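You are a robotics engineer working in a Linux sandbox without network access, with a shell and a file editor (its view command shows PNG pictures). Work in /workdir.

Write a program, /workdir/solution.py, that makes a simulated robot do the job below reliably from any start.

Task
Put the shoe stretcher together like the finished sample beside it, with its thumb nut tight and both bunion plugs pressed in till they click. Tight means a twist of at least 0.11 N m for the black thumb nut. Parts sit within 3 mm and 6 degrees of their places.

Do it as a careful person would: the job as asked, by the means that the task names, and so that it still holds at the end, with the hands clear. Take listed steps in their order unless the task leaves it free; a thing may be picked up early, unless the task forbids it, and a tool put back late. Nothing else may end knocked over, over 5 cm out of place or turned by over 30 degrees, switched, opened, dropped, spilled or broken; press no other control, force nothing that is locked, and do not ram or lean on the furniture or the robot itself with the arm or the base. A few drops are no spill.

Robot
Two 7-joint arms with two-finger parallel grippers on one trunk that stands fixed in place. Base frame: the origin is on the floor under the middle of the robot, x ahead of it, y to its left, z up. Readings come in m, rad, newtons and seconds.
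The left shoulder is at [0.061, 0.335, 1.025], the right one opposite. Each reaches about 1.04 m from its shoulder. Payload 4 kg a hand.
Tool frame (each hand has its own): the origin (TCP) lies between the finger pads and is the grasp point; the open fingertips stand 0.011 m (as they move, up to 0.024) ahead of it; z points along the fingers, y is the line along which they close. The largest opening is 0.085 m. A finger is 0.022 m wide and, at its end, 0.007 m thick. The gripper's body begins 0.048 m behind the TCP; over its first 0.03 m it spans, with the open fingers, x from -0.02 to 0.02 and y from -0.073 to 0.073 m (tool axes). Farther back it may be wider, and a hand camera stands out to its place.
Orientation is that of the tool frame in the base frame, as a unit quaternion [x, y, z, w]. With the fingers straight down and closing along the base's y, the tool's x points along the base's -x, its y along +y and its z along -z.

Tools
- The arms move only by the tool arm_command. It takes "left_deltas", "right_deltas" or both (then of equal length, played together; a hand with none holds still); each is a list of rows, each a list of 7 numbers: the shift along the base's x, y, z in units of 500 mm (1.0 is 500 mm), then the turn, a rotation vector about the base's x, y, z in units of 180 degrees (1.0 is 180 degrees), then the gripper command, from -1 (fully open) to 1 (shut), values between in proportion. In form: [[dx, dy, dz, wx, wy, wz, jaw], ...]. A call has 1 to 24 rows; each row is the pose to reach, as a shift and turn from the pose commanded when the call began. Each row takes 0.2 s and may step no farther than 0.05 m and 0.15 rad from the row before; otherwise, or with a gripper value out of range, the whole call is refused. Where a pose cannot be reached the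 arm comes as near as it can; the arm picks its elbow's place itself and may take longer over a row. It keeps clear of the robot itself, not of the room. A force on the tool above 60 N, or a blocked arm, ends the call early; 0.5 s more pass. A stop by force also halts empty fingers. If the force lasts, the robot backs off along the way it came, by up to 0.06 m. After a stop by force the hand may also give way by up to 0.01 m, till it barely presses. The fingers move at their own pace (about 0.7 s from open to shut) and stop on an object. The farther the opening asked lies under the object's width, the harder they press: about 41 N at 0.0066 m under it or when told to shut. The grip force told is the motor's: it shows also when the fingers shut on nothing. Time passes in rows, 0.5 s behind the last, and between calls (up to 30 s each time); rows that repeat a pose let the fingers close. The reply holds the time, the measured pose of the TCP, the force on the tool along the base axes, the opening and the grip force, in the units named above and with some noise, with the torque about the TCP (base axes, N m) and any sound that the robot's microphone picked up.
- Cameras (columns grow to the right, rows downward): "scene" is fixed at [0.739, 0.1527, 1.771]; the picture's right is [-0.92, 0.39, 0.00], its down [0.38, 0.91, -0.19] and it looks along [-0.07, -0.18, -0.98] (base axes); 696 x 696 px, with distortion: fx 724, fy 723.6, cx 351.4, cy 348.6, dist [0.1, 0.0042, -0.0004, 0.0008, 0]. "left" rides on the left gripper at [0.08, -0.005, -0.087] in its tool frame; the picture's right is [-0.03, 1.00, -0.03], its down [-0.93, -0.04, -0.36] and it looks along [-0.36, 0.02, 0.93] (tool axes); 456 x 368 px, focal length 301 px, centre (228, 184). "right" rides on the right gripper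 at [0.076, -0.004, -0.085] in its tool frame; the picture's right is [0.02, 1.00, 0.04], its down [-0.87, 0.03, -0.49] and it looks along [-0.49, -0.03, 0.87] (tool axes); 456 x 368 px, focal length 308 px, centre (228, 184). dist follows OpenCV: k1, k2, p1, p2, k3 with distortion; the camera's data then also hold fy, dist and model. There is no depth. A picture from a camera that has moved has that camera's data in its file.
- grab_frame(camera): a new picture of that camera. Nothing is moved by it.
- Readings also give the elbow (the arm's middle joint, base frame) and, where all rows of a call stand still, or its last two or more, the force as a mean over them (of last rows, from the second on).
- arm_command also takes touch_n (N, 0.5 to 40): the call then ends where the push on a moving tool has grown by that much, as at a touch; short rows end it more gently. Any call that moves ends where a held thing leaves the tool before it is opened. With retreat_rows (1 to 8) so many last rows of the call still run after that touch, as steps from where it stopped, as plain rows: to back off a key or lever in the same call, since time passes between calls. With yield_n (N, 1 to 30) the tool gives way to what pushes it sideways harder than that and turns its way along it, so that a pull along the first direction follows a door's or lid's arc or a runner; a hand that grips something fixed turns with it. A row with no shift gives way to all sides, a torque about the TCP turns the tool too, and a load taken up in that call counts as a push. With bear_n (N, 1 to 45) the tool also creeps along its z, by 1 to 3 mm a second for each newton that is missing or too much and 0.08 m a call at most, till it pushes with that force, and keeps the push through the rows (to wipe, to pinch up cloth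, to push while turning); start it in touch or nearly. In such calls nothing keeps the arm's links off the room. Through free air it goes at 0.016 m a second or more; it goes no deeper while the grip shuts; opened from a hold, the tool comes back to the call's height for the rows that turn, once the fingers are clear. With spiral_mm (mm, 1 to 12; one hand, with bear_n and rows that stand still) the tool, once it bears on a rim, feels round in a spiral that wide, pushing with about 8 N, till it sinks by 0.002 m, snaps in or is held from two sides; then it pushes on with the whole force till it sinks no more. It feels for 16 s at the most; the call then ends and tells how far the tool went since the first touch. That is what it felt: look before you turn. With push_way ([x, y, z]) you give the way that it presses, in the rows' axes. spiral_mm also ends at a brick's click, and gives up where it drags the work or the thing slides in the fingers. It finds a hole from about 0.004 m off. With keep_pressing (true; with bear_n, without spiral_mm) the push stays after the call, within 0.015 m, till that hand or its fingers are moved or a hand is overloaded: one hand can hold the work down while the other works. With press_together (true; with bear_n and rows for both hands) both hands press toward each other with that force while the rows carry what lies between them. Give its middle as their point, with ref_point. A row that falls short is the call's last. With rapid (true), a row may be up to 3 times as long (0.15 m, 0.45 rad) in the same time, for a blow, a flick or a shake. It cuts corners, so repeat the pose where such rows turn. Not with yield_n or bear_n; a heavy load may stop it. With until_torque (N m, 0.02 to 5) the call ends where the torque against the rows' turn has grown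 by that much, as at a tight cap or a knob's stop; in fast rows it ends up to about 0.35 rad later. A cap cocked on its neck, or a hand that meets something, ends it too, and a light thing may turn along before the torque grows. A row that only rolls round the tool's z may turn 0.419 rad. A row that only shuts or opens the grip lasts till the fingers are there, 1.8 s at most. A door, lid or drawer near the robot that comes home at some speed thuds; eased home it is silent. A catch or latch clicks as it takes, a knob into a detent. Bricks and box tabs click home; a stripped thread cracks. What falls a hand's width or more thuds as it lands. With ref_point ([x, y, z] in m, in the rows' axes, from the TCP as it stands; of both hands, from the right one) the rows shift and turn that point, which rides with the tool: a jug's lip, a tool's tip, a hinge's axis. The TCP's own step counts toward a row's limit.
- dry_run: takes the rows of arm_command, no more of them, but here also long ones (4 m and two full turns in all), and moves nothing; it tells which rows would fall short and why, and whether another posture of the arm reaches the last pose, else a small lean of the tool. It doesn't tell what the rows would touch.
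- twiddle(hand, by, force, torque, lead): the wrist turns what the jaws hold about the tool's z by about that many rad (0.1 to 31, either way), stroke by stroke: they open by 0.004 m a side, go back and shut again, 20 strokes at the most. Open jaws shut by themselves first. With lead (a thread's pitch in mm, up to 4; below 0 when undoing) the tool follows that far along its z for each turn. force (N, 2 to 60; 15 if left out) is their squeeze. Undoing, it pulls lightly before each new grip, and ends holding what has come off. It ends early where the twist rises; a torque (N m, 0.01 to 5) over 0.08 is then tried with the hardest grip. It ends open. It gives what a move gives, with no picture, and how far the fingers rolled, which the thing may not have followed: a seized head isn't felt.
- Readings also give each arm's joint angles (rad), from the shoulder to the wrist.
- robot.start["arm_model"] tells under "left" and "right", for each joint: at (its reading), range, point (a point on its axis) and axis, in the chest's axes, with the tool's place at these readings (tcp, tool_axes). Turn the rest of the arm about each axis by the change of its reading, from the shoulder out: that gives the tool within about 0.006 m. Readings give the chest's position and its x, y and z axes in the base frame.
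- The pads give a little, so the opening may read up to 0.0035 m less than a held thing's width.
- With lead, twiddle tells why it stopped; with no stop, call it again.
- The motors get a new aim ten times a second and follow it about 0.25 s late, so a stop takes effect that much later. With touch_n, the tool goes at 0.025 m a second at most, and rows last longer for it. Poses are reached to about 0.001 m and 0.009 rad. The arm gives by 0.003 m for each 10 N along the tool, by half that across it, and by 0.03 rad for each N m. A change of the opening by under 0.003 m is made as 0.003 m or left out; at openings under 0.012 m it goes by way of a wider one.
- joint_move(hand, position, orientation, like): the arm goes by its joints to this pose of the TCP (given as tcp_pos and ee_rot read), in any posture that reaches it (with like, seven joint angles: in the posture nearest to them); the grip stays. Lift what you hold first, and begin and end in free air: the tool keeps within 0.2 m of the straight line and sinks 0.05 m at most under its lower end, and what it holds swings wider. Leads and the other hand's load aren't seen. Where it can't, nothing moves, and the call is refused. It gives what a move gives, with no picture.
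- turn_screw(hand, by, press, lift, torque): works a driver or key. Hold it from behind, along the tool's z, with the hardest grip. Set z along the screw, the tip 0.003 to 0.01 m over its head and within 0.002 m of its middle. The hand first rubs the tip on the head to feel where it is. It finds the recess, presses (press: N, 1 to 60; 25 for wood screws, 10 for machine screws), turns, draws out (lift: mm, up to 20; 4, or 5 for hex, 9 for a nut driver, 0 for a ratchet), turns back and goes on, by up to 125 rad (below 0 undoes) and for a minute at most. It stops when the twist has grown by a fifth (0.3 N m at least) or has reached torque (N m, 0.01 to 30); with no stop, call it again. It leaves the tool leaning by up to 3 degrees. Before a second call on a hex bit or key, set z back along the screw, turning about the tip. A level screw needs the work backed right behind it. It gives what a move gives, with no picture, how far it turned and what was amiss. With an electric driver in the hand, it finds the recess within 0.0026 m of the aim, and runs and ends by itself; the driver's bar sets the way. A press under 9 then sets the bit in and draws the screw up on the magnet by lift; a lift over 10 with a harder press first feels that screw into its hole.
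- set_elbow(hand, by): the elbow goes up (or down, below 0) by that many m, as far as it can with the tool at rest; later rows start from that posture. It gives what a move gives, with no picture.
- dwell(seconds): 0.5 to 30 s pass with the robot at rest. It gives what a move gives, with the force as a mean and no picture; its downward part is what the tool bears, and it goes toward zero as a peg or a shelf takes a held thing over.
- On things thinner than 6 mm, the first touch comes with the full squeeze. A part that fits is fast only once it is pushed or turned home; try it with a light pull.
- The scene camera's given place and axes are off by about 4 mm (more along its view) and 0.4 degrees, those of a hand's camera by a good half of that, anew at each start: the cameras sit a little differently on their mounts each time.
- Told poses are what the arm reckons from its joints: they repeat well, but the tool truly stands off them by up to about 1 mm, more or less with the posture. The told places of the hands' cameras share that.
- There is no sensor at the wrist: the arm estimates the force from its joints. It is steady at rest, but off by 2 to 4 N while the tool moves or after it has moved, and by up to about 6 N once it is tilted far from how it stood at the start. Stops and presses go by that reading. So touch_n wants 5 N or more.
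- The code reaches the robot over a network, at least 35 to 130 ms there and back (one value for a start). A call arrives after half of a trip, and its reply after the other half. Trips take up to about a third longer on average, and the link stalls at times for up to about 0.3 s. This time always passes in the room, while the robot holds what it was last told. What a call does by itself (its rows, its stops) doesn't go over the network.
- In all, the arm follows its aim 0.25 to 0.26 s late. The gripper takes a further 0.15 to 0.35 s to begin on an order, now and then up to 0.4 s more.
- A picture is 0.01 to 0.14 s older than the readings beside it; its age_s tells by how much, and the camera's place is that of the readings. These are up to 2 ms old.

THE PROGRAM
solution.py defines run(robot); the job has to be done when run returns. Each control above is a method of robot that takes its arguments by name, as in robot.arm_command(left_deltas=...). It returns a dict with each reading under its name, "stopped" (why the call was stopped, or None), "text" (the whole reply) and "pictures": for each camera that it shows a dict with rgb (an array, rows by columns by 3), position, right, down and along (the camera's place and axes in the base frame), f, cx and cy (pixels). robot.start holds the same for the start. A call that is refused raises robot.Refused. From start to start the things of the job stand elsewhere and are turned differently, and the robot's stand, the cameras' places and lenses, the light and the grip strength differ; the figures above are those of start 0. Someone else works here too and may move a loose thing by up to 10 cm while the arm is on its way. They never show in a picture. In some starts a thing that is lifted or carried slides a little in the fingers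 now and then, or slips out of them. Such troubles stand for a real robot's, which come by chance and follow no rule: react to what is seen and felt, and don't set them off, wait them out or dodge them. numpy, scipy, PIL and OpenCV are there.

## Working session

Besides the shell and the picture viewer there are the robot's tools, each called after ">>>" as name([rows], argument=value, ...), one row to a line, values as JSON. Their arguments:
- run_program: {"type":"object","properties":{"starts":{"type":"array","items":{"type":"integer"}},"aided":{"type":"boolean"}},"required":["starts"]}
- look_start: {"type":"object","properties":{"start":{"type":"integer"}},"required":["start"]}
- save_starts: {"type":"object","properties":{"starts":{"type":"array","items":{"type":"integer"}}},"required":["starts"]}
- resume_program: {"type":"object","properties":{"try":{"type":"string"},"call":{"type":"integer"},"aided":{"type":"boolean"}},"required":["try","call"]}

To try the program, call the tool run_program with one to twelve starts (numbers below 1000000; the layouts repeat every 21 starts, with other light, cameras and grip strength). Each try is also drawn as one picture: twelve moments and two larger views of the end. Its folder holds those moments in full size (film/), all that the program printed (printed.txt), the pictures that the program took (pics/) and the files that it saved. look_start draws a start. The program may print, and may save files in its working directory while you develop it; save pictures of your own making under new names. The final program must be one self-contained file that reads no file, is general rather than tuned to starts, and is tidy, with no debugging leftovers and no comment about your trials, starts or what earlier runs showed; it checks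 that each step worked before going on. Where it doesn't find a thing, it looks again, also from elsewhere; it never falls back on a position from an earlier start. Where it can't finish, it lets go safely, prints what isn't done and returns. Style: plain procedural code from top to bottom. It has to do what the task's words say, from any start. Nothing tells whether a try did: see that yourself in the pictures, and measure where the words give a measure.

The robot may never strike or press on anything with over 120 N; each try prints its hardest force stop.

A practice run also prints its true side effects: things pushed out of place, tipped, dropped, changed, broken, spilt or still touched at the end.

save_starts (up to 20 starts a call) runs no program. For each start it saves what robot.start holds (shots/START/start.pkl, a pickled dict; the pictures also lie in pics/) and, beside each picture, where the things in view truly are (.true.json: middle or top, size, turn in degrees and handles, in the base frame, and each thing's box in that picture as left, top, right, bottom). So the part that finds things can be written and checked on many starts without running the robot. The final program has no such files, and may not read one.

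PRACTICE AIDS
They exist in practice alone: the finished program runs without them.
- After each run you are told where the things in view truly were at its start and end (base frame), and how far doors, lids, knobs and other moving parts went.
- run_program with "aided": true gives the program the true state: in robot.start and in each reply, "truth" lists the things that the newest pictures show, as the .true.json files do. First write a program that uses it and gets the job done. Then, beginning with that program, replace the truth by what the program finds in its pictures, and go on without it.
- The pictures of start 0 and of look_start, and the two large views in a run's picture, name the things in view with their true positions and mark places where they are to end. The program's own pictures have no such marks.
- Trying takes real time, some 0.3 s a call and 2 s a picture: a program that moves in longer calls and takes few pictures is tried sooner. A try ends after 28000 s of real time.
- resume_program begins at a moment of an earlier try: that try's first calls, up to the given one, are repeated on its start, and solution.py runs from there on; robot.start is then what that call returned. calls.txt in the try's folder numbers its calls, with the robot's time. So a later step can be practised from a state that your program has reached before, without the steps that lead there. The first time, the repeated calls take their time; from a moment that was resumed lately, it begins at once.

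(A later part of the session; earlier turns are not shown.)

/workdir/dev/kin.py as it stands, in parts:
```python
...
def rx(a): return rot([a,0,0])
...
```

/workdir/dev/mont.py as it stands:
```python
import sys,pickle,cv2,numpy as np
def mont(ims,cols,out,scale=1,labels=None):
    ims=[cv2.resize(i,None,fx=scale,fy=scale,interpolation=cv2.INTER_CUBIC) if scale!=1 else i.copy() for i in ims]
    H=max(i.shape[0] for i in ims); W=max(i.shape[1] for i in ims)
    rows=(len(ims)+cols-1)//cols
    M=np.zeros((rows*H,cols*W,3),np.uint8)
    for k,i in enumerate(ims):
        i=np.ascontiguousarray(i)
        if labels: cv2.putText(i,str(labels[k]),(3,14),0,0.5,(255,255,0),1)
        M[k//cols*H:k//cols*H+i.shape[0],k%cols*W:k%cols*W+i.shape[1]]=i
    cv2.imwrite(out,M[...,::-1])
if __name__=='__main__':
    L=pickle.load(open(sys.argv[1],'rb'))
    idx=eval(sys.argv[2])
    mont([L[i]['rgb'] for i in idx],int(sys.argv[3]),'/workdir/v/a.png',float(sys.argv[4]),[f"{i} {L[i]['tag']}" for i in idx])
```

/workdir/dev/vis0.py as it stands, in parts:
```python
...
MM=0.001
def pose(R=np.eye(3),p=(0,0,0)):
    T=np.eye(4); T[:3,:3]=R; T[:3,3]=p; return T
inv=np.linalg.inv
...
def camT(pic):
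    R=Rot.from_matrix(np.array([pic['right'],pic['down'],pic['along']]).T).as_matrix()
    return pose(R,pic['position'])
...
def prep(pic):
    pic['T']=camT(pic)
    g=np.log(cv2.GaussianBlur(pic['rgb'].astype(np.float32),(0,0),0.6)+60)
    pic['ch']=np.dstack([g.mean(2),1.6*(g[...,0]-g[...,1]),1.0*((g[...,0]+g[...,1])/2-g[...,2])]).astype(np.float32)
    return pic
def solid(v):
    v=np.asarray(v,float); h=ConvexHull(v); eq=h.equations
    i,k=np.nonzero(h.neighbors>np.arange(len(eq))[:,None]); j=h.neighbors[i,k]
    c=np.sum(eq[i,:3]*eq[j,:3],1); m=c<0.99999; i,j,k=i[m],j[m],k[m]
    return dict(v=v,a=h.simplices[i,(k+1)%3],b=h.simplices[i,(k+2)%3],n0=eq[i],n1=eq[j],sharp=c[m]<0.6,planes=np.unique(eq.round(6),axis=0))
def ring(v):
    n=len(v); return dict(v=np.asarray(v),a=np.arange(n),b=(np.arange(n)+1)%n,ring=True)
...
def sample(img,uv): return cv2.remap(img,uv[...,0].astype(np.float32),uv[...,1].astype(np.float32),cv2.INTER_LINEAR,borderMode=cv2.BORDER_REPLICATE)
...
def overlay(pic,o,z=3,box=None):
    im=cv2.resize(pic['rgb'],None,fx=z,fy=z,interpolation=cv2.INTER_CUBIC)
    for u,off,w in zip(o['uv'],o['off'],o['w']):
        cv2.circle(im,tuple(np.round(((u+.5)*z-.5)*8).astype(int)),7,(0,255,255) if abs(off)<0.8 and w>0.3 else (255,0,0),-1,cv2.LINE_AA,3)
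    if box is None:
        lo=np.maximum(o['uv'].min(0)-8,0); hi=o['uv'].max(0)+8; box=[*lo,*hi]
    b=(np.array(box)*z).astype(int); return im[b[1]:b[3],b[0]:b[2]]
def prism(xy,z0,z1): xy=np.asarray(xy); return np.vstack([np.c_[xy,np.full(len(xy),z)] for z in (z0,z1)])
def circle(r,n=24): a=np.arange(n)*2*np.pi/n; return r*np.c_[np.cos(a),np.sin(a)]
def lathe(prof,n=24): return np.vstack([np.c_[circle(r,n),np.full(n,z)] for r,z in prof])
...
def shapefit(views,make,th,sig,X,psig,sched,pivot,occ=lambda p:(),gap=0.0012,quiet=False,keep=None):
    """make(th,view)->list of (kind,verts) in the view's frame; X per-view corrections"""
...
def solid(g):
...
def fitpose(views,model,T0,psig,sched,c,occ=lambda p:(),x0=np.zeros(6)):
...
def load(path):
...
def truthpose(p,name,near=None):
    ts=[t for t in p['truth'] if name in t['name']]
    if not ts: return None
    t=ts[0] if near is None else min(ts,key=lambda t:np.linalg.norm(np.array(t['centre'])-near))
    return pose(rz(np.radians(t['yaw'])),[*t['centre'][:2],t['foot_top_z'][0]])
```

View /workdir/v/a.png

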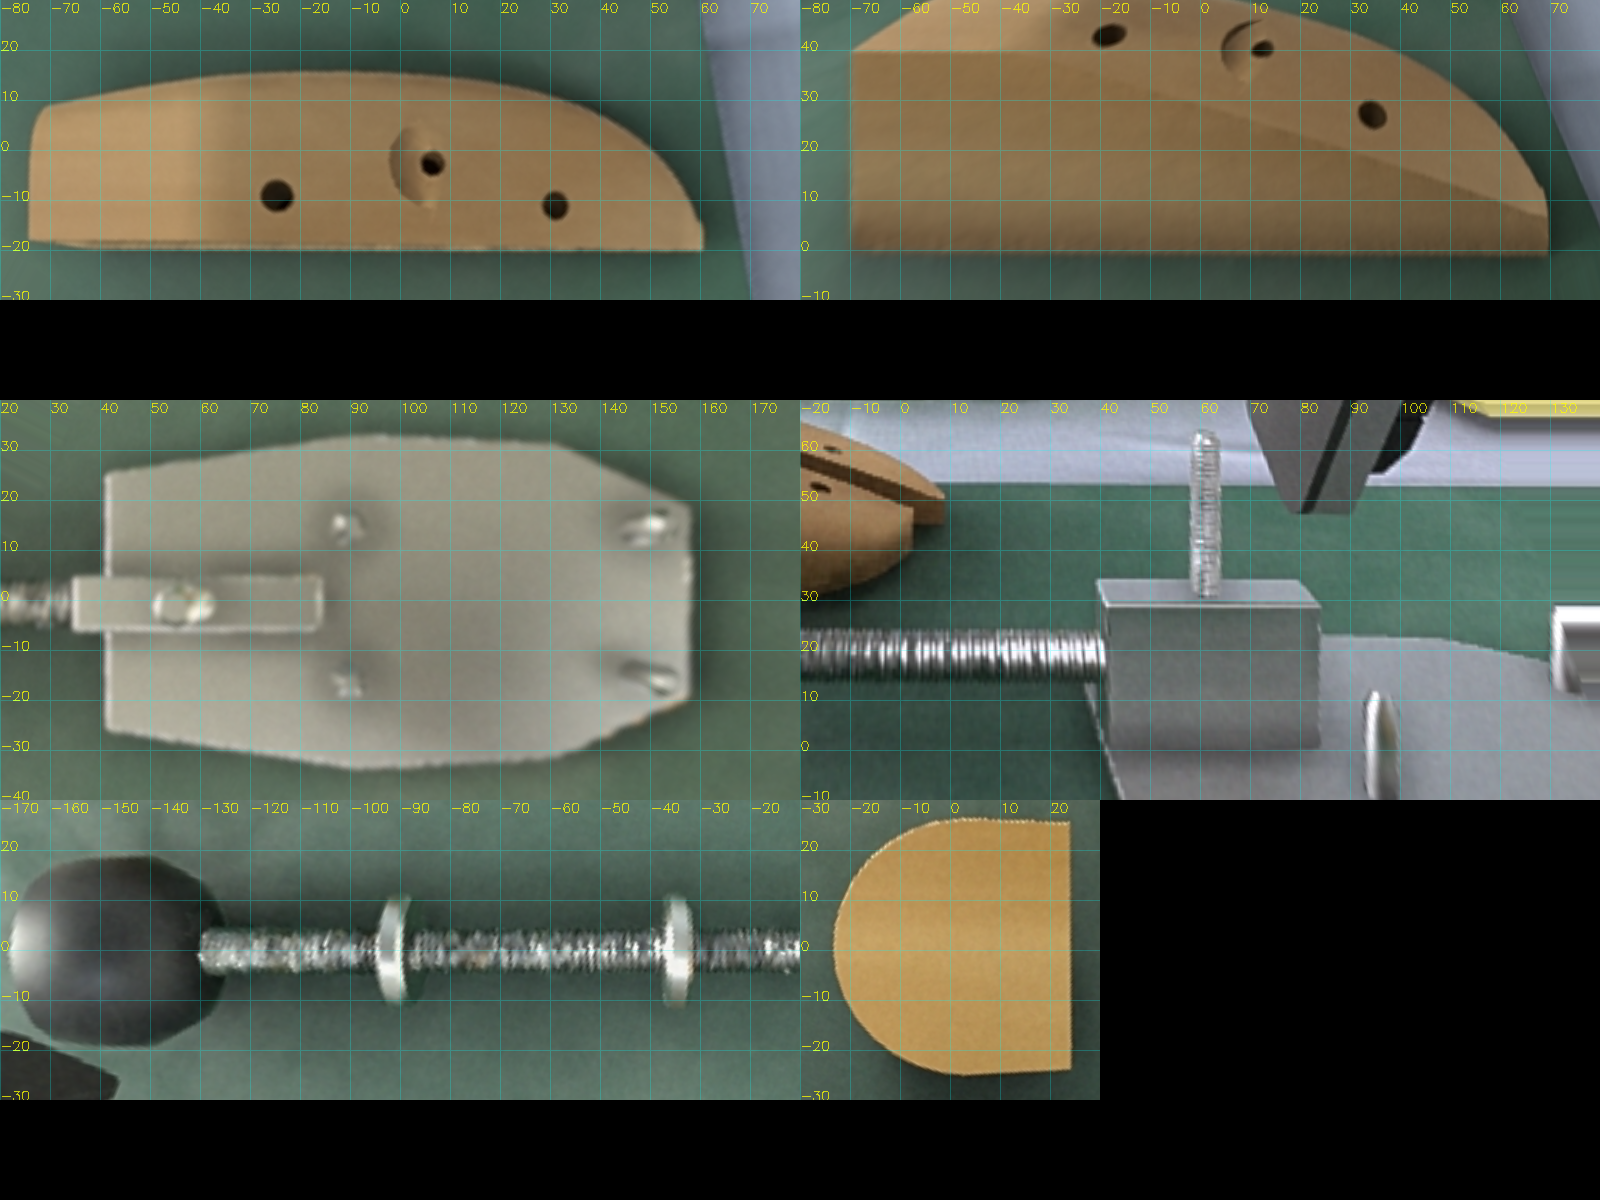

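```bash
cd /workdir/dev; cat > shapes.py <<'EOF'
from vis0 import *
import sys
from scipy.interpolate import PchipInterpolator as PC
A,B=pickle.load(open('cal.pkl','rb'))
def P2(xy,z0,z1): return prism(xy,z0,z1).reshape(2,-1,3)
def LA(prof,n=24): return lathe(prof,n).reshape(-1,n,3)
def LX(prof,z,n=24): return LA(prof,n)[...,[2,0,1]]+[0,0,z]
def hole(x,y,z,r,slope=0): c=circle(r,16); return np.c_[c+[x,y],z+slope*c[:,0]]
def getviews(name,tags,near=None,Tm=np.eye(4),logs=(A,B)):
    out=[]
    for L in logs:
        for p in L:
            if p['tag'] not in tags: continue
            T=truthpose(p,name,near)
            if T is None: continue
            T=T@Tm; Tc=p['T']; q=prep(dict(p)); q['T']=inv(T)@Tc; q['occ']=[(m,inv(T)@t) for m,t in p['occ']]; q['key']=0; out.append(q)
    return out
FR=np.array([0,.12,.23,.36,.5,.62,.74,.84,.91,.96,.985,1])
def toe(sgn):
    def make(th,p):
        x0,x1,yi,H,xk,ht,e,zw,tuck,h1,h2,hy,hr,sx,sy,sz,sr=th[:17]; w=th[17:]
        xs=x0+FR*(x1-x0); xs[2]=xk
        top=lambda x:np.interp(x,[x0,xk,x1],[H,H,ht]); a=np.linspace(0,np.pi/2,9); g=[]
        xx=np.sort(np.r_[xs,(xs[1:]+xs[:-1])/2])
        for x,wk in zip(xx,PC(xs,w)(xx)):
            h=top(x); yz=[(0,0),(wk*tuck,0)]+list(zip(wk*np.abs(np.cos(a))**e,h*(zw+(1-zw)*np.sin(a)**e)))
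            g.append([(x,sgn*(yi+y),z) for y,z in yz])
        sl=(ht-H)/(x1-xk)
        return [('s',np.array(g)*MM),('r',hole(h1,sgn*hy,top(h1),hr,sl)*MM),('r',hole(h2,sgn*hy,top(h2),hr,sl)*MM),('r',hole(sx,sgn*sy,sz,sr)*MM)]
    return make
def run(views,make,th,sig,sched=(5,4,3,3,2,2,1.5,1.5,1,1,1),show=(),z=3,cols=3,psig=[.0005]*3+[.004]*3,c=np.zeros(3)):
    X=np.zeros((len(views),6))
    th,X,sd=shapefit(views,make,th,sig,X,psig,sched,lambda p:c,lambda p:p['occ'],gap=0.0008,quiet=True)
    print('th',np.round(th,2).tolist()); print('sd',np.round(sd,2).tolist()); print('X',X.mean(0)*1000,X.std(0)*1000)
    print(np.round([np.mean(np.abs(p['o']['off'])<0.7) for p in views],2))
    return [overlay(views[i],views[i]['o'],z) for i in show]
def spindle(th,p):
    x0,w0,x1,w1,x2,w2,x3,w3,t,bx,bw,bh,sx,sr,sh,p1,p2,py,pr,ph,pt,rz_,rr,c1,c2,cr,ct,k0,k1,ka,kb,kc,kd=th
    o=[(x0,w0),(x1,w1),(x2,w2),(x3,w3)]
    m=[P2(o+[(x,-y) for x,y in o[::-1]],0,t),P2([(x0,bw),(bx,bw),(bx,-bw),(x0,-bw)],t,bh),LA([(sr,bh),(sr,sh-1),(sr-1,sh)],12)+[sx,0,0]]
    m+=[LA([(pr,t),(pr,ph-3),(pt,ph)],12)+[x,y,0] for x in (p1,p2) for y in (py,-py)]
    m+=[LX([(rr,k1),(rr,x0)],rz_,16)]+[LX([(cr,c-ct/2),(cr,c+ct/2)],rz_) for c in (c1,c2)]
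    m+=[LX([(ka,k0),(kb,k0+(k1-k0)*.2),(kc,k0+(k1-k0)*.5),(kb,k0+(k1-k0)*.8),(kd,k1)],rz_)]
    return [('s',v*MM) for v in m]
def heel(th,p):
    xf,wf,xc,w,xb,H,e,sw,sh,tp=th; a=np.linspace(-np.pi/2,np.pi/2,21)
    o=np.array([(xf,-wf)]+[(xc+(xb-xc)*abs(np.cos(k))**e,w*np.sign(k)*abs(np.sin(k))**e) for k in a]+[(xf,wf)])
    g=P2(o,0,H); g[0,:,:2]*=tp
    return [('s',g*MM),('r',np.array([(xf,sw,0),(xf,sw,sh),(xf,-sw,sh),(xf,-sw,0)])*MM)]
def bridge(th,p):
    a,b,r,H,hr=th
    o=[(sx*(a-r)+r*np.cos(k),sy*(b-r)+r*np.sin(k)) for q,(sx,sy) in enumerate([(1,1),(-1,1),(-1,-1),(1,-1)]) for k in q*np.pi/2+np.linspace(0,np.pi/2,5)]
    return [('s',P2(o,0,H)*MM),('r',hole(0,0,H,hr)*MM)]
def nut(th,p): r,H,hr=th; return [('s',LA([(r,0),(r,H)])*MM),('r',hole(0,0,H,hr)*MM)]
def plug(th,p):
    z0,z1,z2,z3,sr,r1,r2,ra,rb,st=th
    return [('s',LA([(r1,z1),(r2,z2),(ra,z2+(z3-z2)*.5),(rb,z2+(z3-z2)*.85),(0.8,z3)])*MM),('s',LA([(st,z0),(sr,z0+1.2),(sr,z1)],12)*MM)]
if __name__=='__main__':
    ims=[]
    sg=[2]*6+[.2,.2,.05]+[3]*8+[3]*12
    ims+=run(getviews('long',['long']),toe(1),[-69.5,69.5,-18.5,40,-38,7,.6,.2,1,-21,35,-8.5,3,10.6,-1,25,2.4, 28,31.5,34,36.5,37,36,32,26,20,13,8,4],sg,show=(13,19,23))
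    ims+=run(getviews('short',['short'],logs=[B]),toe(-1),[-65,65,-18.5,40,-35,7,.6,.2,1,-16.5,39.5,-8.5,3,15,-1,23,2.4, 28,31.5,34,36.5,37,36,32,26,20,13,8,4],sg,show=(1,5,6))
    mont(ims,2,'../v/a.png',0.8)
    ims=run(getviews('spindle',['plate','collar']),spindle,[41,25.5,90,33.3,131,31,157.5,18.5,2,84,4.7,32,61,3,64,90,146,15.5,2.5,17,1.5,19,4.5,-35,-90,10.5,3.5,-157.5,-125,10,17,19,12],2,show=(3,9,13,15),c=np.array([.08,0,0]),z=2)
    ims+=run(getviews('heel',['heel']),heel,[24,24.5,2,25.5,-24,50,1,5,23,1],[2]*6+[.1,2,2,.05],show=(1,11),z=3)
    ims+=run(getviews('bridge',['bridge']),bridge,[12.5,22,5,8.5,3.2],2,show=(4,),z=4)
    ims+=run(getviews('nut',['nut']),nut,[12.5,13,3],2,show=(4,),z=4)
    ims+=run(getviews('plug',['plug'],near=[.486,-.175,.735],Tm=pose(rx(np.pi/2),[0,0,.0075])),plug,[-10.5,-3,5,10.5,2.4,7.5,7.5,6.3,3.5,1.8],2,show=(1,7),z=6,psig=[.0005]*3+[.02]*3)
    mont(ims,3,'../v/b.png',0.7)
EOF
time python3 shapes.py
```

```text
th [-69.74, 69.36, -19.02, 39.99, -35.03, 8.7, 0.46, 0.19, 0.93, -23.9, 33.24, -10.1, 2.67, 10.42, -0.76, 26.8, 2.19, 28.8, 32.77, 35.53, 37.08, 37.82, 37.21, 34.71, 29.95, 24.03, 17.04, 10.73, 6.25]
sd [0.12, 0.14, 0.11, 0.1, 0.26, 0.13, 0.01, 0.02, 0.0, 0.13, 0.13, 0.12, 0.03, 0.38, 0.3, 0.21, 0.36, 0.1, 0.07, 0.08, 0.07, 0.06, 0.07, 0.07, 0.09, 0.13, 0.2, 0.3, 0.51]
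X [ 0.0011 -0.0033  0.0331  0.5529 -0.1034 -2.1433] [0.2512 0.1804 0.2983 2.3436 1.3747 1.2814]
[0.97 0.98 0.96 0.97 0.97 0.98 0.77 0.83 0.92 0.89 0.93 0.92 0.88 0.78 0.97 0.99 0.98 0.98 0.78 0.84 0.92 0.87 0.92 0.94]
th [-65.36, 64.17, -18.95, 40.23, -30.13, 11.21, 0.48, 0.23, 0.99, -19.64, 37.58, -10.05, 2.72, 15.69, -1.05, 26.28, 3.24, 28.82, 32.43, 35.51, 36.7, 37.74, 37.49, 35.29, 30.71, 24.79, 17.58, 11.3, 6.34]
sd [0.2, 0.23, 0.18, 0.16, 0.41, 0.2, 0.01, 0.04, 0.0, 0.2, 0.21, 0.19, 0.05, 0.48, 0.38, 0.5, 0.39, 0.14, 0.13, 0.13, 0.13, 0.12, 0.12, 0.12, 0.14, 0.19, 0.3, 0.45, 0.75]
X [ 0.0138  0.009  -0.0028 -1.813  -0.233  -4.8243] [0.142  0.1548 0.1881 1.1018 2.1616 1.1364]
[0.79 0.97 0.95 0.96 0.95 0.96 0.91 0.9 ]
th [40.12, 25.87, 90.5, 33.77, 130.99, 31.88, 158.01, 19.28, 0.42, 82.71, 4.73, 29.4, 61.62, 3.01, 61.81, 88.77, 146.81, 14.54, 2.3, 18.99, 1.22, 18.08, 3.53, -35.63, -90.01, 10.26, 5.09, -161.59, -128.87, 7.52, 17.57, 18.97, 10.06]
sd [0.1, 0.04, 0.27, 0.04, 0.17, 0.05, 0.1, 0.06, 0.06, 0.11, 0.02, 0.08, 0.11, 0.03, 0.17, 0.1, 0.11, 0.03, 0.03, 0.12, 0.05, 0.09, 0.02, 0.12, 0.14, 0.06, 0.06, 0.29, 0.24, 0.51, 0.11, 0.13, 0.35]
X [-0.0183  0.1554  0.7034  0.3308 -0.3413 -0.5399] [0.7878 0.6645 0.5856 1.6282 1.4404 2.3527]
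[0.78 0.78 0.82 0.82 0.79 0.78 0.76 0.79 0.78 0.77 0.68 0.72 0.69 0.68 0.67 0.67 0.59 0.84 0.93 0.93 0.84 0.83 0.81 0.83 0.83 0.83 0.8  0.78 0.81 0.78 0.76 0.77 0.75 0.77]
th [24.03, 24.81, 3.22, 25.77, -23.63, 49.58, 1.0, 5.06, 23.79, 1.0]
sd [0.1, 0.03, 0.25, 0.03, 0.1, 0.06, 0.01, 0.1, 0.21, 0.0]
X [ 0.0022  0.6699 -0.0056 -0.395  -0.2029  1.7812] [0.1629 0.1766 0.2138 1.9311 0.9315 1.178 ]
[1.   1.   1.   1.   1.   1.   1.   1.   0.95 0.93 0.97 0.95 0.92 0.96 0.94 0.96 1.   1.   1.   1.   1.   1.   0.97 0.97 0.98 0.96 0.94 0.95 0.96 0.91]
th [12.46, 21.71, 5.95, 7.82, 3.04]
sd [0.04, 0.06, 0.17, 0.1, 0.09]
X [-0.4715  0.2318  0.159  -0.0605 -0.3655 -0.4618] [0.2005 0.2792 0.2916 1.1399 0.6508 0.3176]
[0.95 0.76 0.9  0.93 0.98 0.9  0.92 0.89 0.91 0.93 0.99]
th [11.99, 12.21, 3.09]
sd [0.04, 0.15, 0.08]
X [-0.4506  0.48    0.0851 -0.1055 -0.4802  0.0127] [0.343  0.2441 0.2147 0.3384 0.3986 0.0175]
[0.75 0.71 0.67 0.87 0.79 0.88 0.73 0.83 0.68 0.83 0.85]
th [-10.44, -2.54, 6.02, 11.75, 2.92, 8.31, 8.11, 6.89, 4.74, 1.57]
sd [0.23, 0.14, 0.54, 0.18, 0.08, 0.1, 0.12, 0.27, 0.32, 0.57]
X [ 0.0252  0.2593  0.0109 -0.8276  5.1664 -0.148 ] [0.3518 0.2586 0.57   3.5092 4.1955 0.3297]
[0.88 0.91 0.89 0.87 0.8  0.69 0.24 0.32 0.31 0.96 0.95 0.99 0.83 0.9  0.73 0.32 0.48 0.15]
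real	0m11.198s
user	0m11.932s
sys	0m0.391s
```

View /workdir/v/a.png

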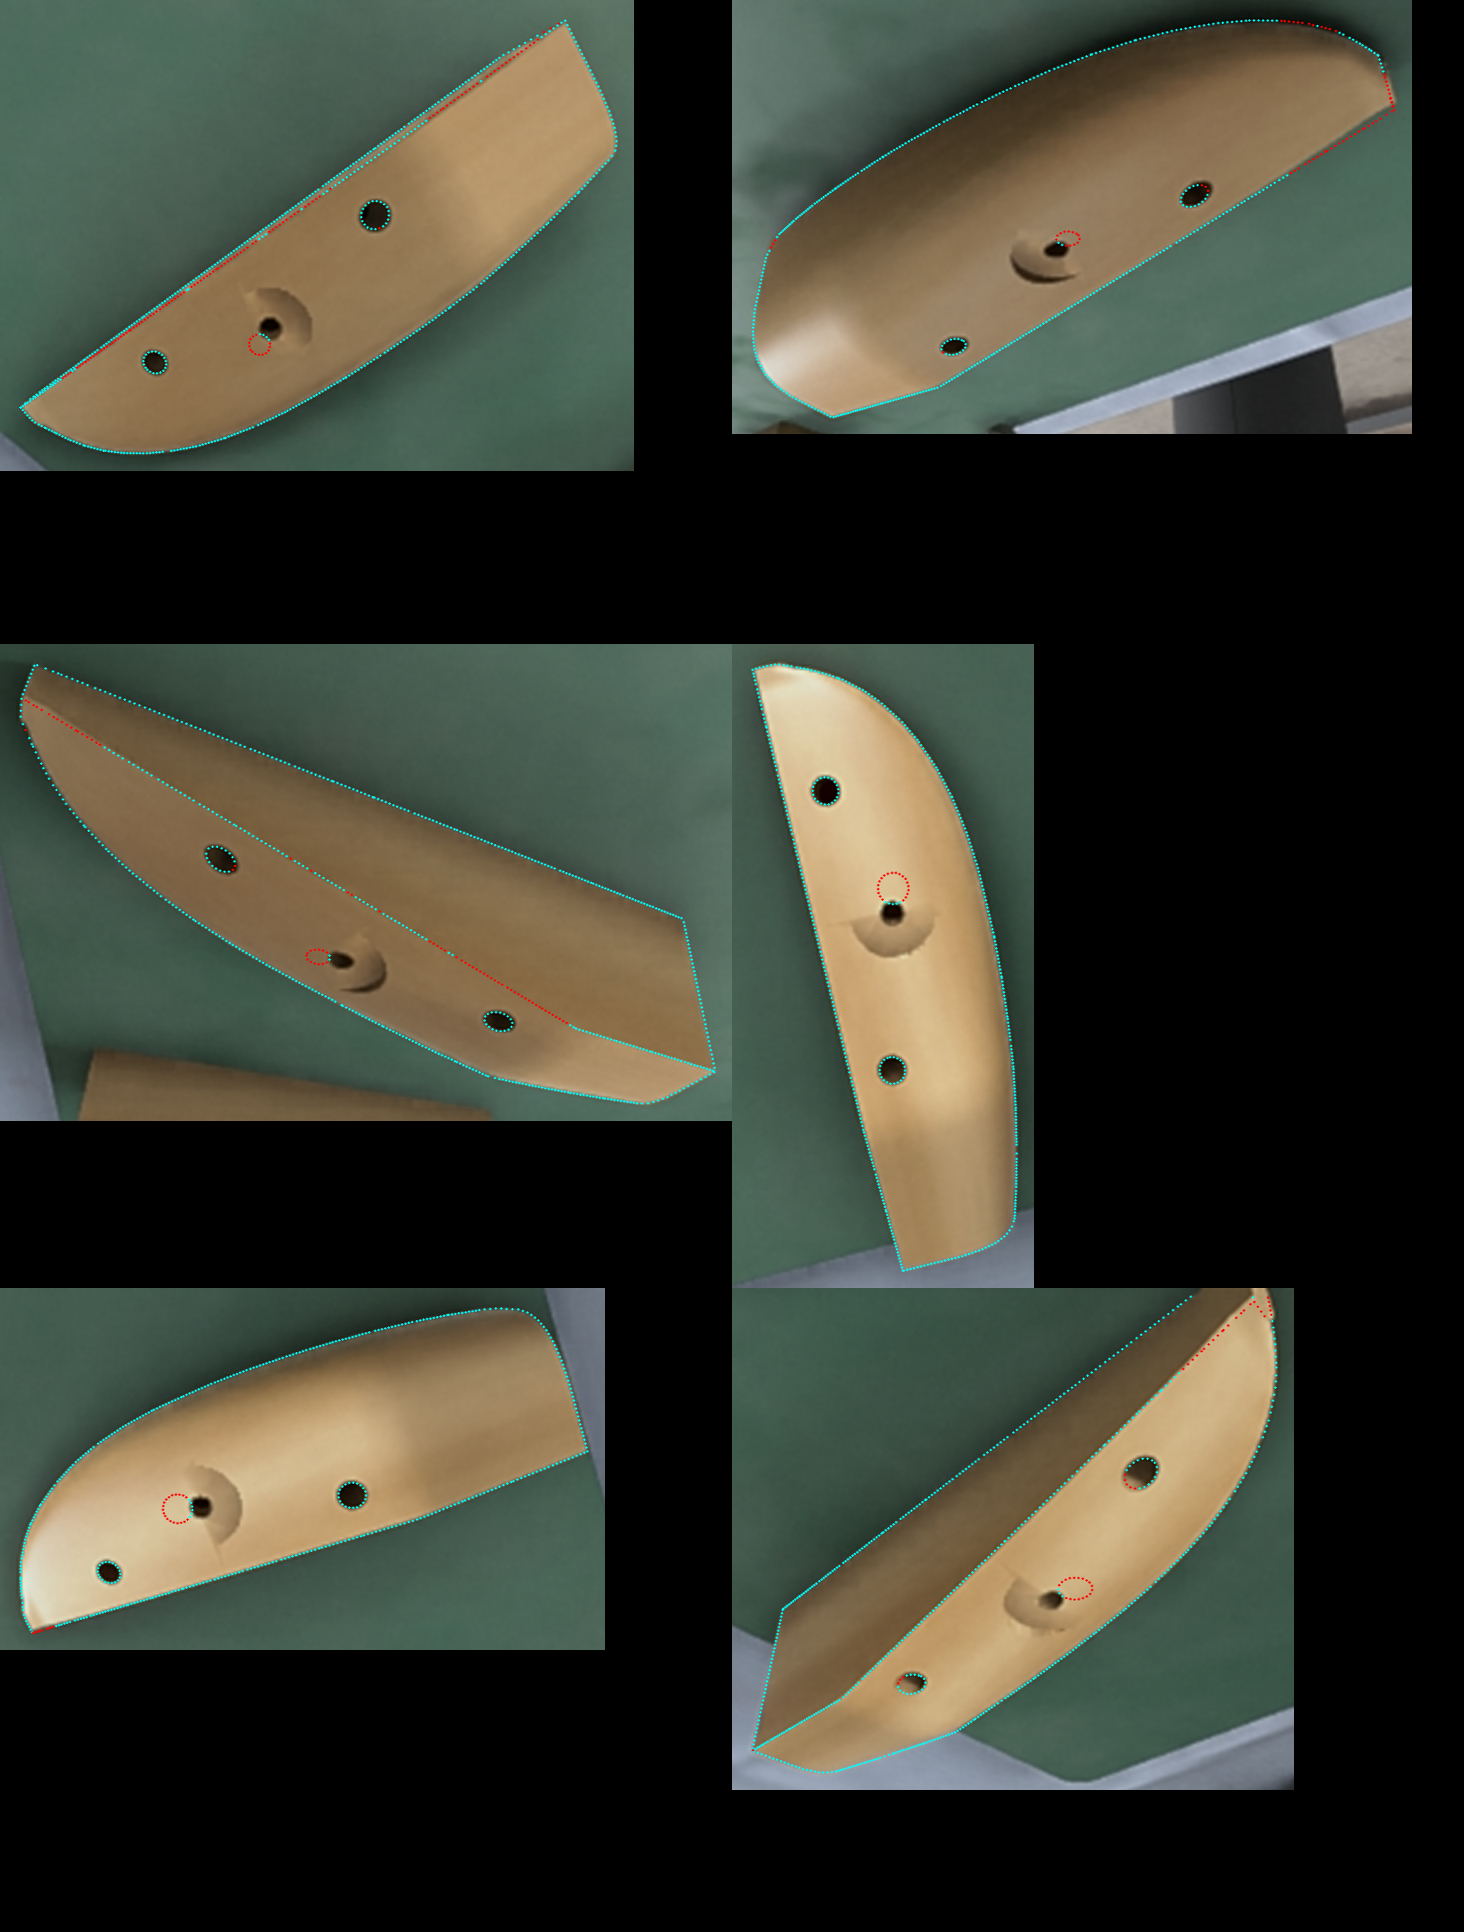

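View /workdir/v/b.png

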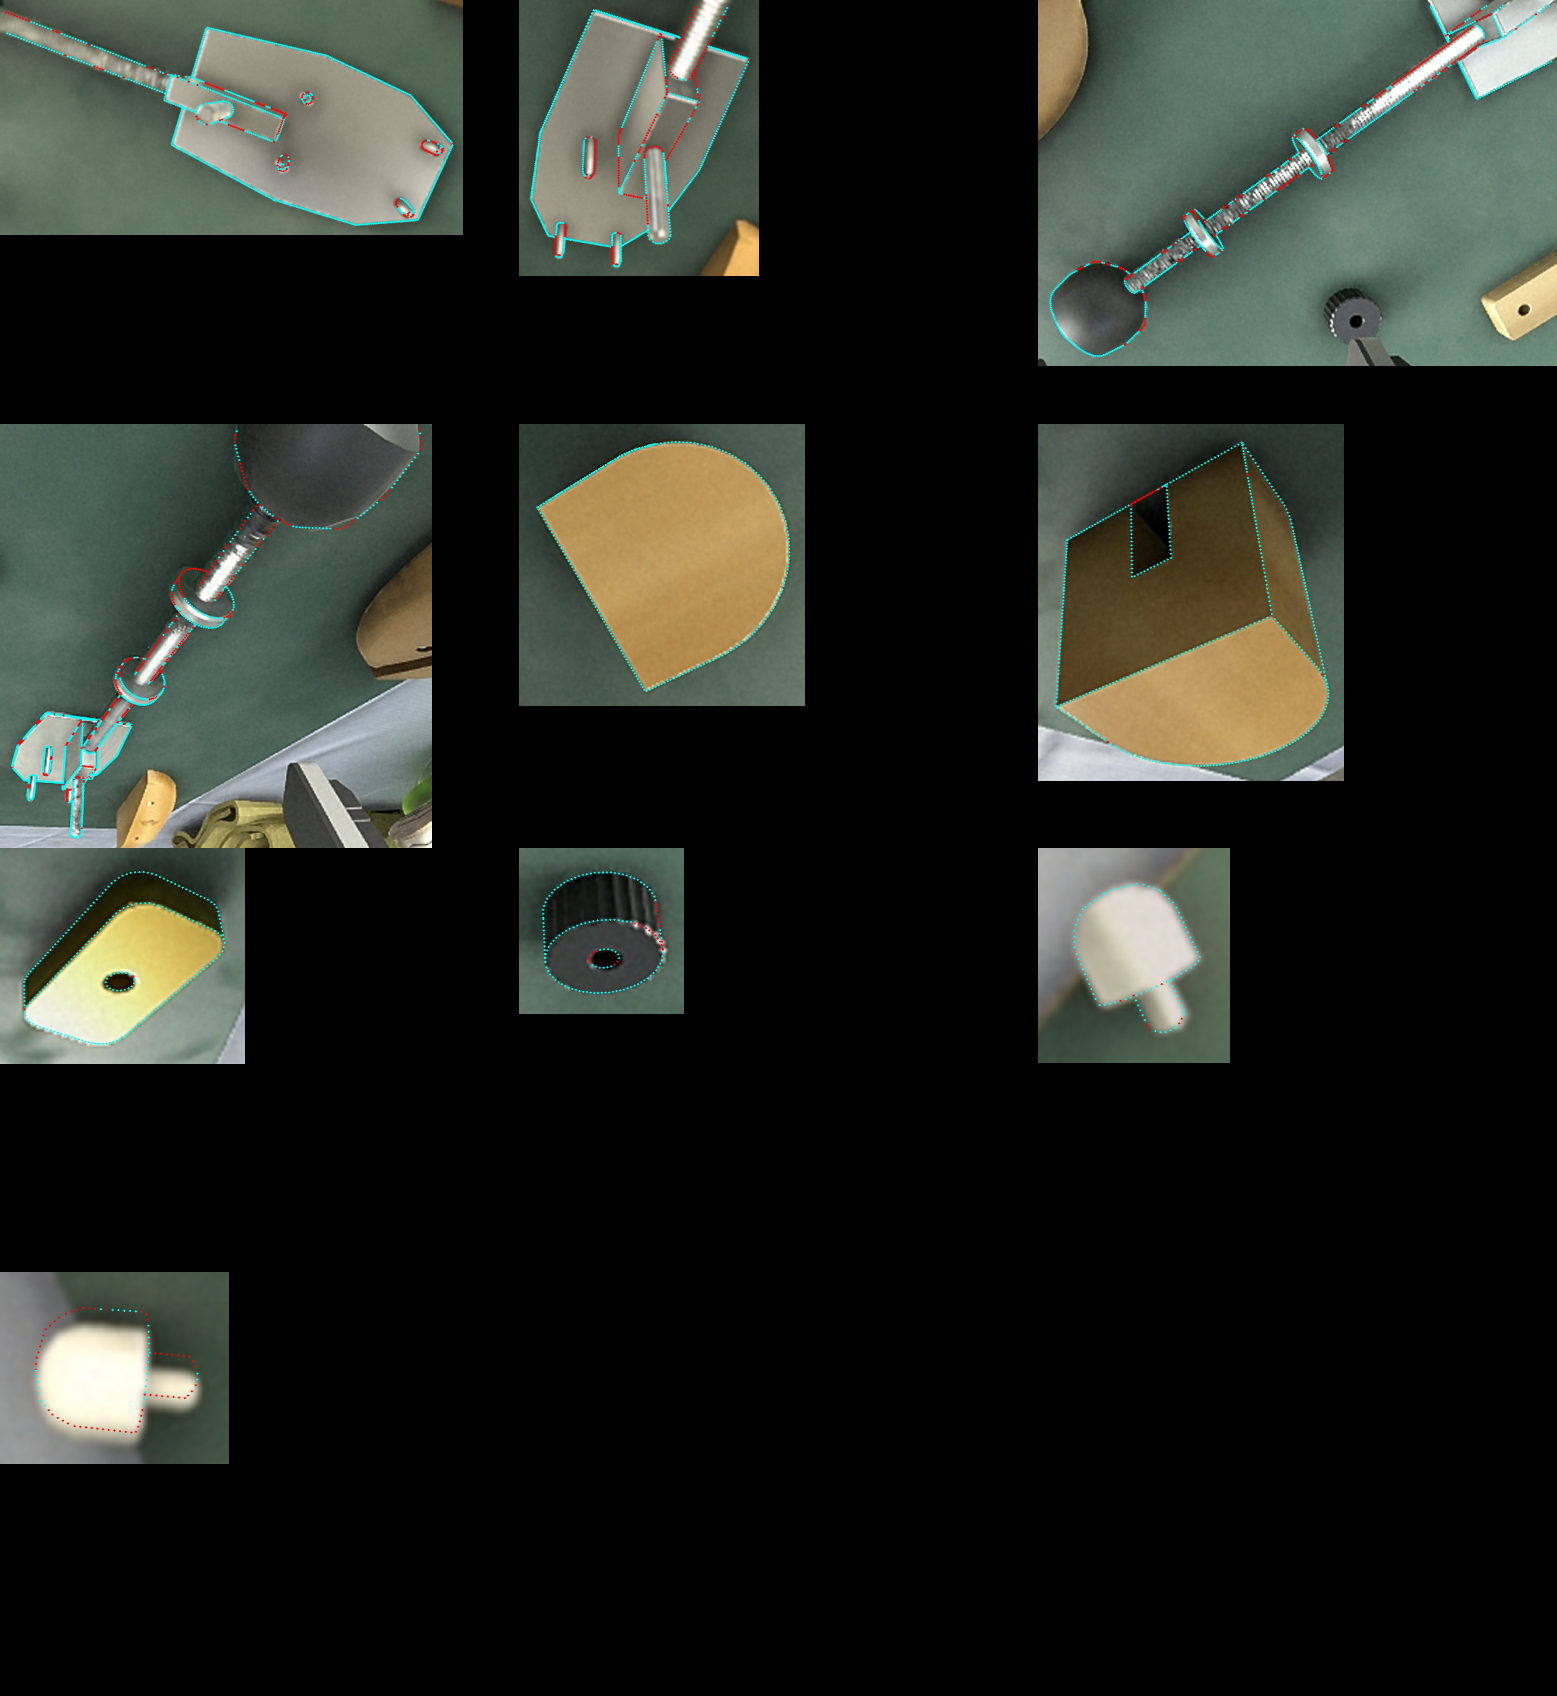

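```bash
cd /workdir/dev; cat >> vis0.py <<'EOF'
GAM=[2.2]
MIX=np.array([[1/3,1/3,1/3],[1.6,-1.6,0],[.5,.5,-1]],np.float32).T
def prep(pic):
    if 'T' not in pic: pic['T']=camT(pic)
    pic['ch']=cv2.GaussianBlur((pic['rgb'].astype(np.float32)/255)**GAM[0],(0,0),0.6)
    return pic
def edges(pic,uv,n,reach):
    ts=np.arange(-reach*2-1,reach*2+1.01,0.5); tg=np.c_[-n[:,1],n[:,0]]
    g=uv[:,None]+n[:,None]*ts[None,:,None]
    pr=sum(sample(pic['ch'],g+k*tg[:,None]) for k in (-1.2,0,1.2))/3
    e=np.linalg.norm((pr[:,2:]-pr[:,:-2])@MIX,axis=2); ts=ts[2:-2]
    mid=e[:,1:-1]; pk=(mid>=e[:,:-2])&(mid>e[:,2:]); st=mid/(pr[:,2:-2].mean(2)+0.02)
    sc=pk*st**2/(st**2+0.2**2)*np.exp(-0.5*(ts/reach)**2)
    k=sc.argmax(1); r=np.arange(len(k)); l,c,h=e[r,k],e[r,k+1],e[r,k+2]
    off=ts[k]+0.25*np.clip((l-h)/(l-2*c+h-1e-9),-1,1); c=st[r,k]
    return off,(c**2/(c**2+0.1**2))*(sc[r,k]>0)
EOF
cat > shapes2.py <<'EOF'
from shapes import *
import vis0
def aligned(name,tags,make,th,logs=(A,B),psig=[.002]*3+[.0001,.0001,.02],**kw):
    out=[]; model=[solid(v) if k=='s' else ring(v) for k,v in make(np.array(th,float),None)]
    for L in logs:
        for h in ('left','right'):
            vs=[p for p in getviews(name,tags,logs=[L],**kw) if p['cam']==h]
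            if not vs: continue
            T,sc,x=fitpose(vs,model,np.eye(4),psig,[4,3,2,1.5,1],np.zeros(3),lambda p:p['occ']); print(name,h,np.round(sc,2),x*1000)
            for q in vs: q['T']=inv(T)@q['T']; q['occ']=[(m,inv(T)@t) for m,t in q['occ']]
            out+=vs
    return out
def go(name,tags,make,th,sg,logs=(A,B),al={},**kw): return run(aligned(name,tags,make,th,logs,**al),make,th,sg,sched=(3,2,2,1.5,1.5,1,1,1,1),**kw)
sg=[2]*6+[.2,.2,.05]+[3]*8+[3]*12
ims=go('long',['long'],toe(1),[-69.6, 69.36, -18.7, 39.99, -35.03, 10.7, 0.46, 0.19, 1, -23.9, 33.24, -10.1, 2.9, 6.3, -0.76, 26.8, 2.4, 28.8, 32.77, 35.53, 37.08, 37.82, 37.21, 34.71, 29.95, 24.03, 17.04, 10.73, 6.25],sg,show=(19,))
ims+=go('short',['short'],toe(-1),[-65.1, 64.17, -18.7, 40., -30.13, 11.21, 0.48, 0.23, 0.99, -19.64, 37.58, -10.05, 2.9, 10.8, -1.05, 26.28, 2.4, 28.82, 32.43, 35.51, 36.7, 37.74, 37.49, 35.29, 30.71, 24.79, 17.58, 11.3, 6.34],sg,logs=[B],show=(6,))
go('spindle',['plate','collar'],spindle,[40.12, 25.87, 90.5, 33.77, 130.99, 31.88, 158.01, 19.28, 1.5, 82.71, 4.73, 31, 61.62, 3.01, 63.5, 89.2, 146.4, 14.54, 2.3, 20, 1.22, 19, 4, -35.63, -90.01, 10.26, 4, -161.59, -128.87, 7.52, 17.57, 18.97, 10.06],2,c=np.array([.08,0,0]))
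go('heel',['heel'],heel,[24,24.5,2,25.5,-24,50,1,5,23,1],[2]*6+[.1,2,2,.05])
go('bridge',['bridge'],bridge,[12.5,22,5,8.5,3.2],2)
for g in (2.2,2.8):
    GAM[0]=g
    go('nut',['nut'],nut,[12.5,13.3,3],2)
    go('plug',['plug'],plug,[-10.5,-3,5,10.5,2.4,7.5,7.5,6.3,3.5,1.8],2,al=dict(near=[.486,-.175,.735],Tm=pose(rx(np.pi/2),[0,0,.009]),psig=[.003]*3+[.03]*3))
mont(ims,2,'../v/a.png',0.7)
EOF
time python3 shapes2.py | grep -v '^sd'
```

```text
long right 0.5 [-0.1834 -0.0785 -0.5405 -0.0089  0.0309 -0.2026]
long right 0.53 [-0.1603 -0.1609 -0.8072 -0.0034  0.032  -3.1517]
th [-69.5, 69.42, -18.52, 40.16, -34.42, 8.85, 0.47, 0.18, 1.0, -23.67, 33.51, -9.91, 3.08, 6.82, -2.29, 27.64, 2.44, 28.53, 32.24, 35.06, 36.55, 37.34, 36.76, 34.26, 29.55, 23.67, 16.75, 10.47, 5.87]
X [ 0.0032 -0.0013  0.0867  0.6073  0.371  -0.6314] [0.2577 0.2682 0.227  1.5889 0.9431 1.0755]
[1.   1.   1.   1.   1.   1.   0.92 0.69 0.71 0.95 0.9  0.93 0.86 0.87 1.   1.   1.   1.   0.95 0.66 0.67 0.96 0.93 0.93]
short right 0.75 [-0.1991  0.2106 -0.0113  0.0102 -0.004  -6.8107]
th [-65.17, 64.08, -18.57, 39.9, -29.8, 11.33, 0.47, 0.18, 0.99, -19.4, 37.77, -9.93, 3.07, 11.1, -2.29, 27.32, 2.48, 28.59, 32.11, 35.15, 36.24, 37.24, 36.98, 34.79, 30.27, 24.4, 17.36, 11.16, 6.2]
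X [ 0.0039  0.0027  0.0011 -1.0831  0.0232 -0.1328] [0.1384 0.1276 0.1721 1.0789 0.3459 0.4027]
[0.82 1.   0.99 0.99 0.98 0.99 0.94 0.92]
spindle left 0.42 [ 0.9716 -0.1226  0.3234 -0.0008 -0.0171  1.6708]
spindle right 0.37 [ 0.4968 -0.2773  0.8067  0.0104  0.0125  2.4783]
spindle left 0.46 [-0.2905  0.2512  0.2609  0.0053 -0.0072 -0.7223]
spindle right 0.5 [-1.1646  0.7518  0.6631  0.004  -0.0088 -8.0466]
th [40.73, 25.47, 90.63, 33.24, 130.49, 31.33, 157.09, 18.93, 2.63, 82.85, 4.62, 31.27, 61.85, 2.87, 63.34, 88.58, 145.88, 14.3, 2.81, 21.11, 1.32, 20.32, 3.18, -34.6, -88.79, 10.13, 4.91, -160.17, -127.5, 7.31, 17.64, 19.09, 9.6]
X [ 0.0069 -0.1406 -0.3168  0.7197 -0.9242 -0.254 ] [0.7372 0.2698 0.2579 1.5004 2.2236 1.6943]
[0.58 0.56 0.61 0.65 0.57 0.81 0.82 0.87 0.87 0.78 0.8  0.79 0.79 0.8  0.64 0.68 0.75 0.75 0.72 0.72 0.69 0.63 0.89 0.94 0.92 0.92 0.89 0.9  0.92 0.9  0.88 0.74 0.83 0.81]
heel left 0.71 [ 0.2406  0.6098 -0.5617  0.0007 -0.0018  3.5542]
heel left 0.61 [ 0.22    0.836  -0.5946  0.0002 -0.0039  5.9212]
th [23.79, 24.82, 2.98, 25.74, -23.81, 49.56, 1.0, 5.21, 23.87, 1.0]
X [ 0.002   0.0182  0.1254  0.5905 -0.3688 -0.1661] [0.2338 0.208  0.1535 1.5408 0.7865 0.8965]
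[1.   1.   1.   1.   1.   1.   1.   1.   0.96 0.93 0.97 0.96 0.94 0.97 0.95 0.95 0.99 1.   1.   1.   1.   1.   0.96 0.97 0.98 0.97 0.94 0.96 0.96 0.96]
bridge left 0.69 [-0.6585  0.5953 -0.277  -0.0004 -0.0009 -2.671 ]
bridge left 0.54 [-0.5625  0.8688 -0.136  -0.0001 -0.0006 -4.3315]
th [12.21, 21.98, 5.93, 8.32, 3.33]
X [ 0.0454 -0.0716  0.0442  0.1522 -0.2043 -0.0719] [0.1752 0.145  0.1563 0.2655 0.6968 0.1603]
[1.   0.82 1.   0.91 0.97 0.98 0.84 0.95 0.98 0.9  0.95]
nut left 0.64 [-0.5281  0.6607 -0.8574 -0.0005  0.0002  0.1693]
nut left 0.59 [-0.6263  0.9274 -0.9086 -0.0004  0.0002 -0.9391]
th [12.34, 12.36, 3.28]
X [ 0.0316  0.1165  0.2176 -0.1331 -0.1648  0.0103] [0.2006 0.2795 0.2391 0.2843 0.2881 0.0193]
[0.77 0.79 0.78 0.94 0.88 0.8  0.72 0.75 0.8  0.97 0.91]
plug right 0.64 [ -0.4561   2.8756   0.7109 -18.6813  16.1264   0.0773]
plug right 0.68 [ -0.2519   2.3685   0.6285 -13.2935  12.9193   3.4925]
th [-10.86, -3.12, 5.34, 10.6, 2.47, 7.77, 7.73, 6.5, 3.9, 1.35]
X [ 0.0857  0.0175 -0.0001  0.0305  0.266  -0.0004] [0.0963 0.0651 0.146  0.099  0.1794 0.0114]
[1.   0.99 0.99 0.96 0.81 0.91 0.73 0.66 0.92 0.97 1.   1.   0.84 0.9  0.89 0.83 0.84 0.92]
nut left 0.62 [-0.5278  0.6535 -0.8394 -0.0004  0.0002  0.2216]
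nut left 0.58 [-0.5826  0.9238 -0.9349 -0.0003  0.0002 -0.5589]
th [12.35, 12.44, 3.29]
X [ 0.0125  0.1174  0.202  -0.1399 -0.1612  0.0118] [0.1886 0.2681 0.2204 0.2951 0.2701 0.0191]
[0.75 0.81 0.78 0.9  0.87 0.8  0.7  0.72 0.8  0.96 0.9 ]
plug right 0.7 [ -0.4112   3.0186   0.7342 -19.5     22.3928  -0.4511]
plug right 0.72 [ -0.2171   2.3782   0.6434 -11.4329  16.5229   2.8813]
th [-10.76, -3.11, 5.42, 10.55, 2.41, 7.73, 7.68, 6.44, 3.8, 1.56]
X [0.0589 0.0081 0.0003 0.0274 0.2311 0.0015] [0.1    0.0658 0.1422 0.1035 0.1718 0.0104]
[1.   0.94 0.99 0.94 0.79 0.86 0.71 0.62 0.92 0.98 1.   1.   0.86 0.9  0.9  0.78 0.8  0.92]
real	0m11.746s
user	0m12.521s
sys	0m0.353s
```

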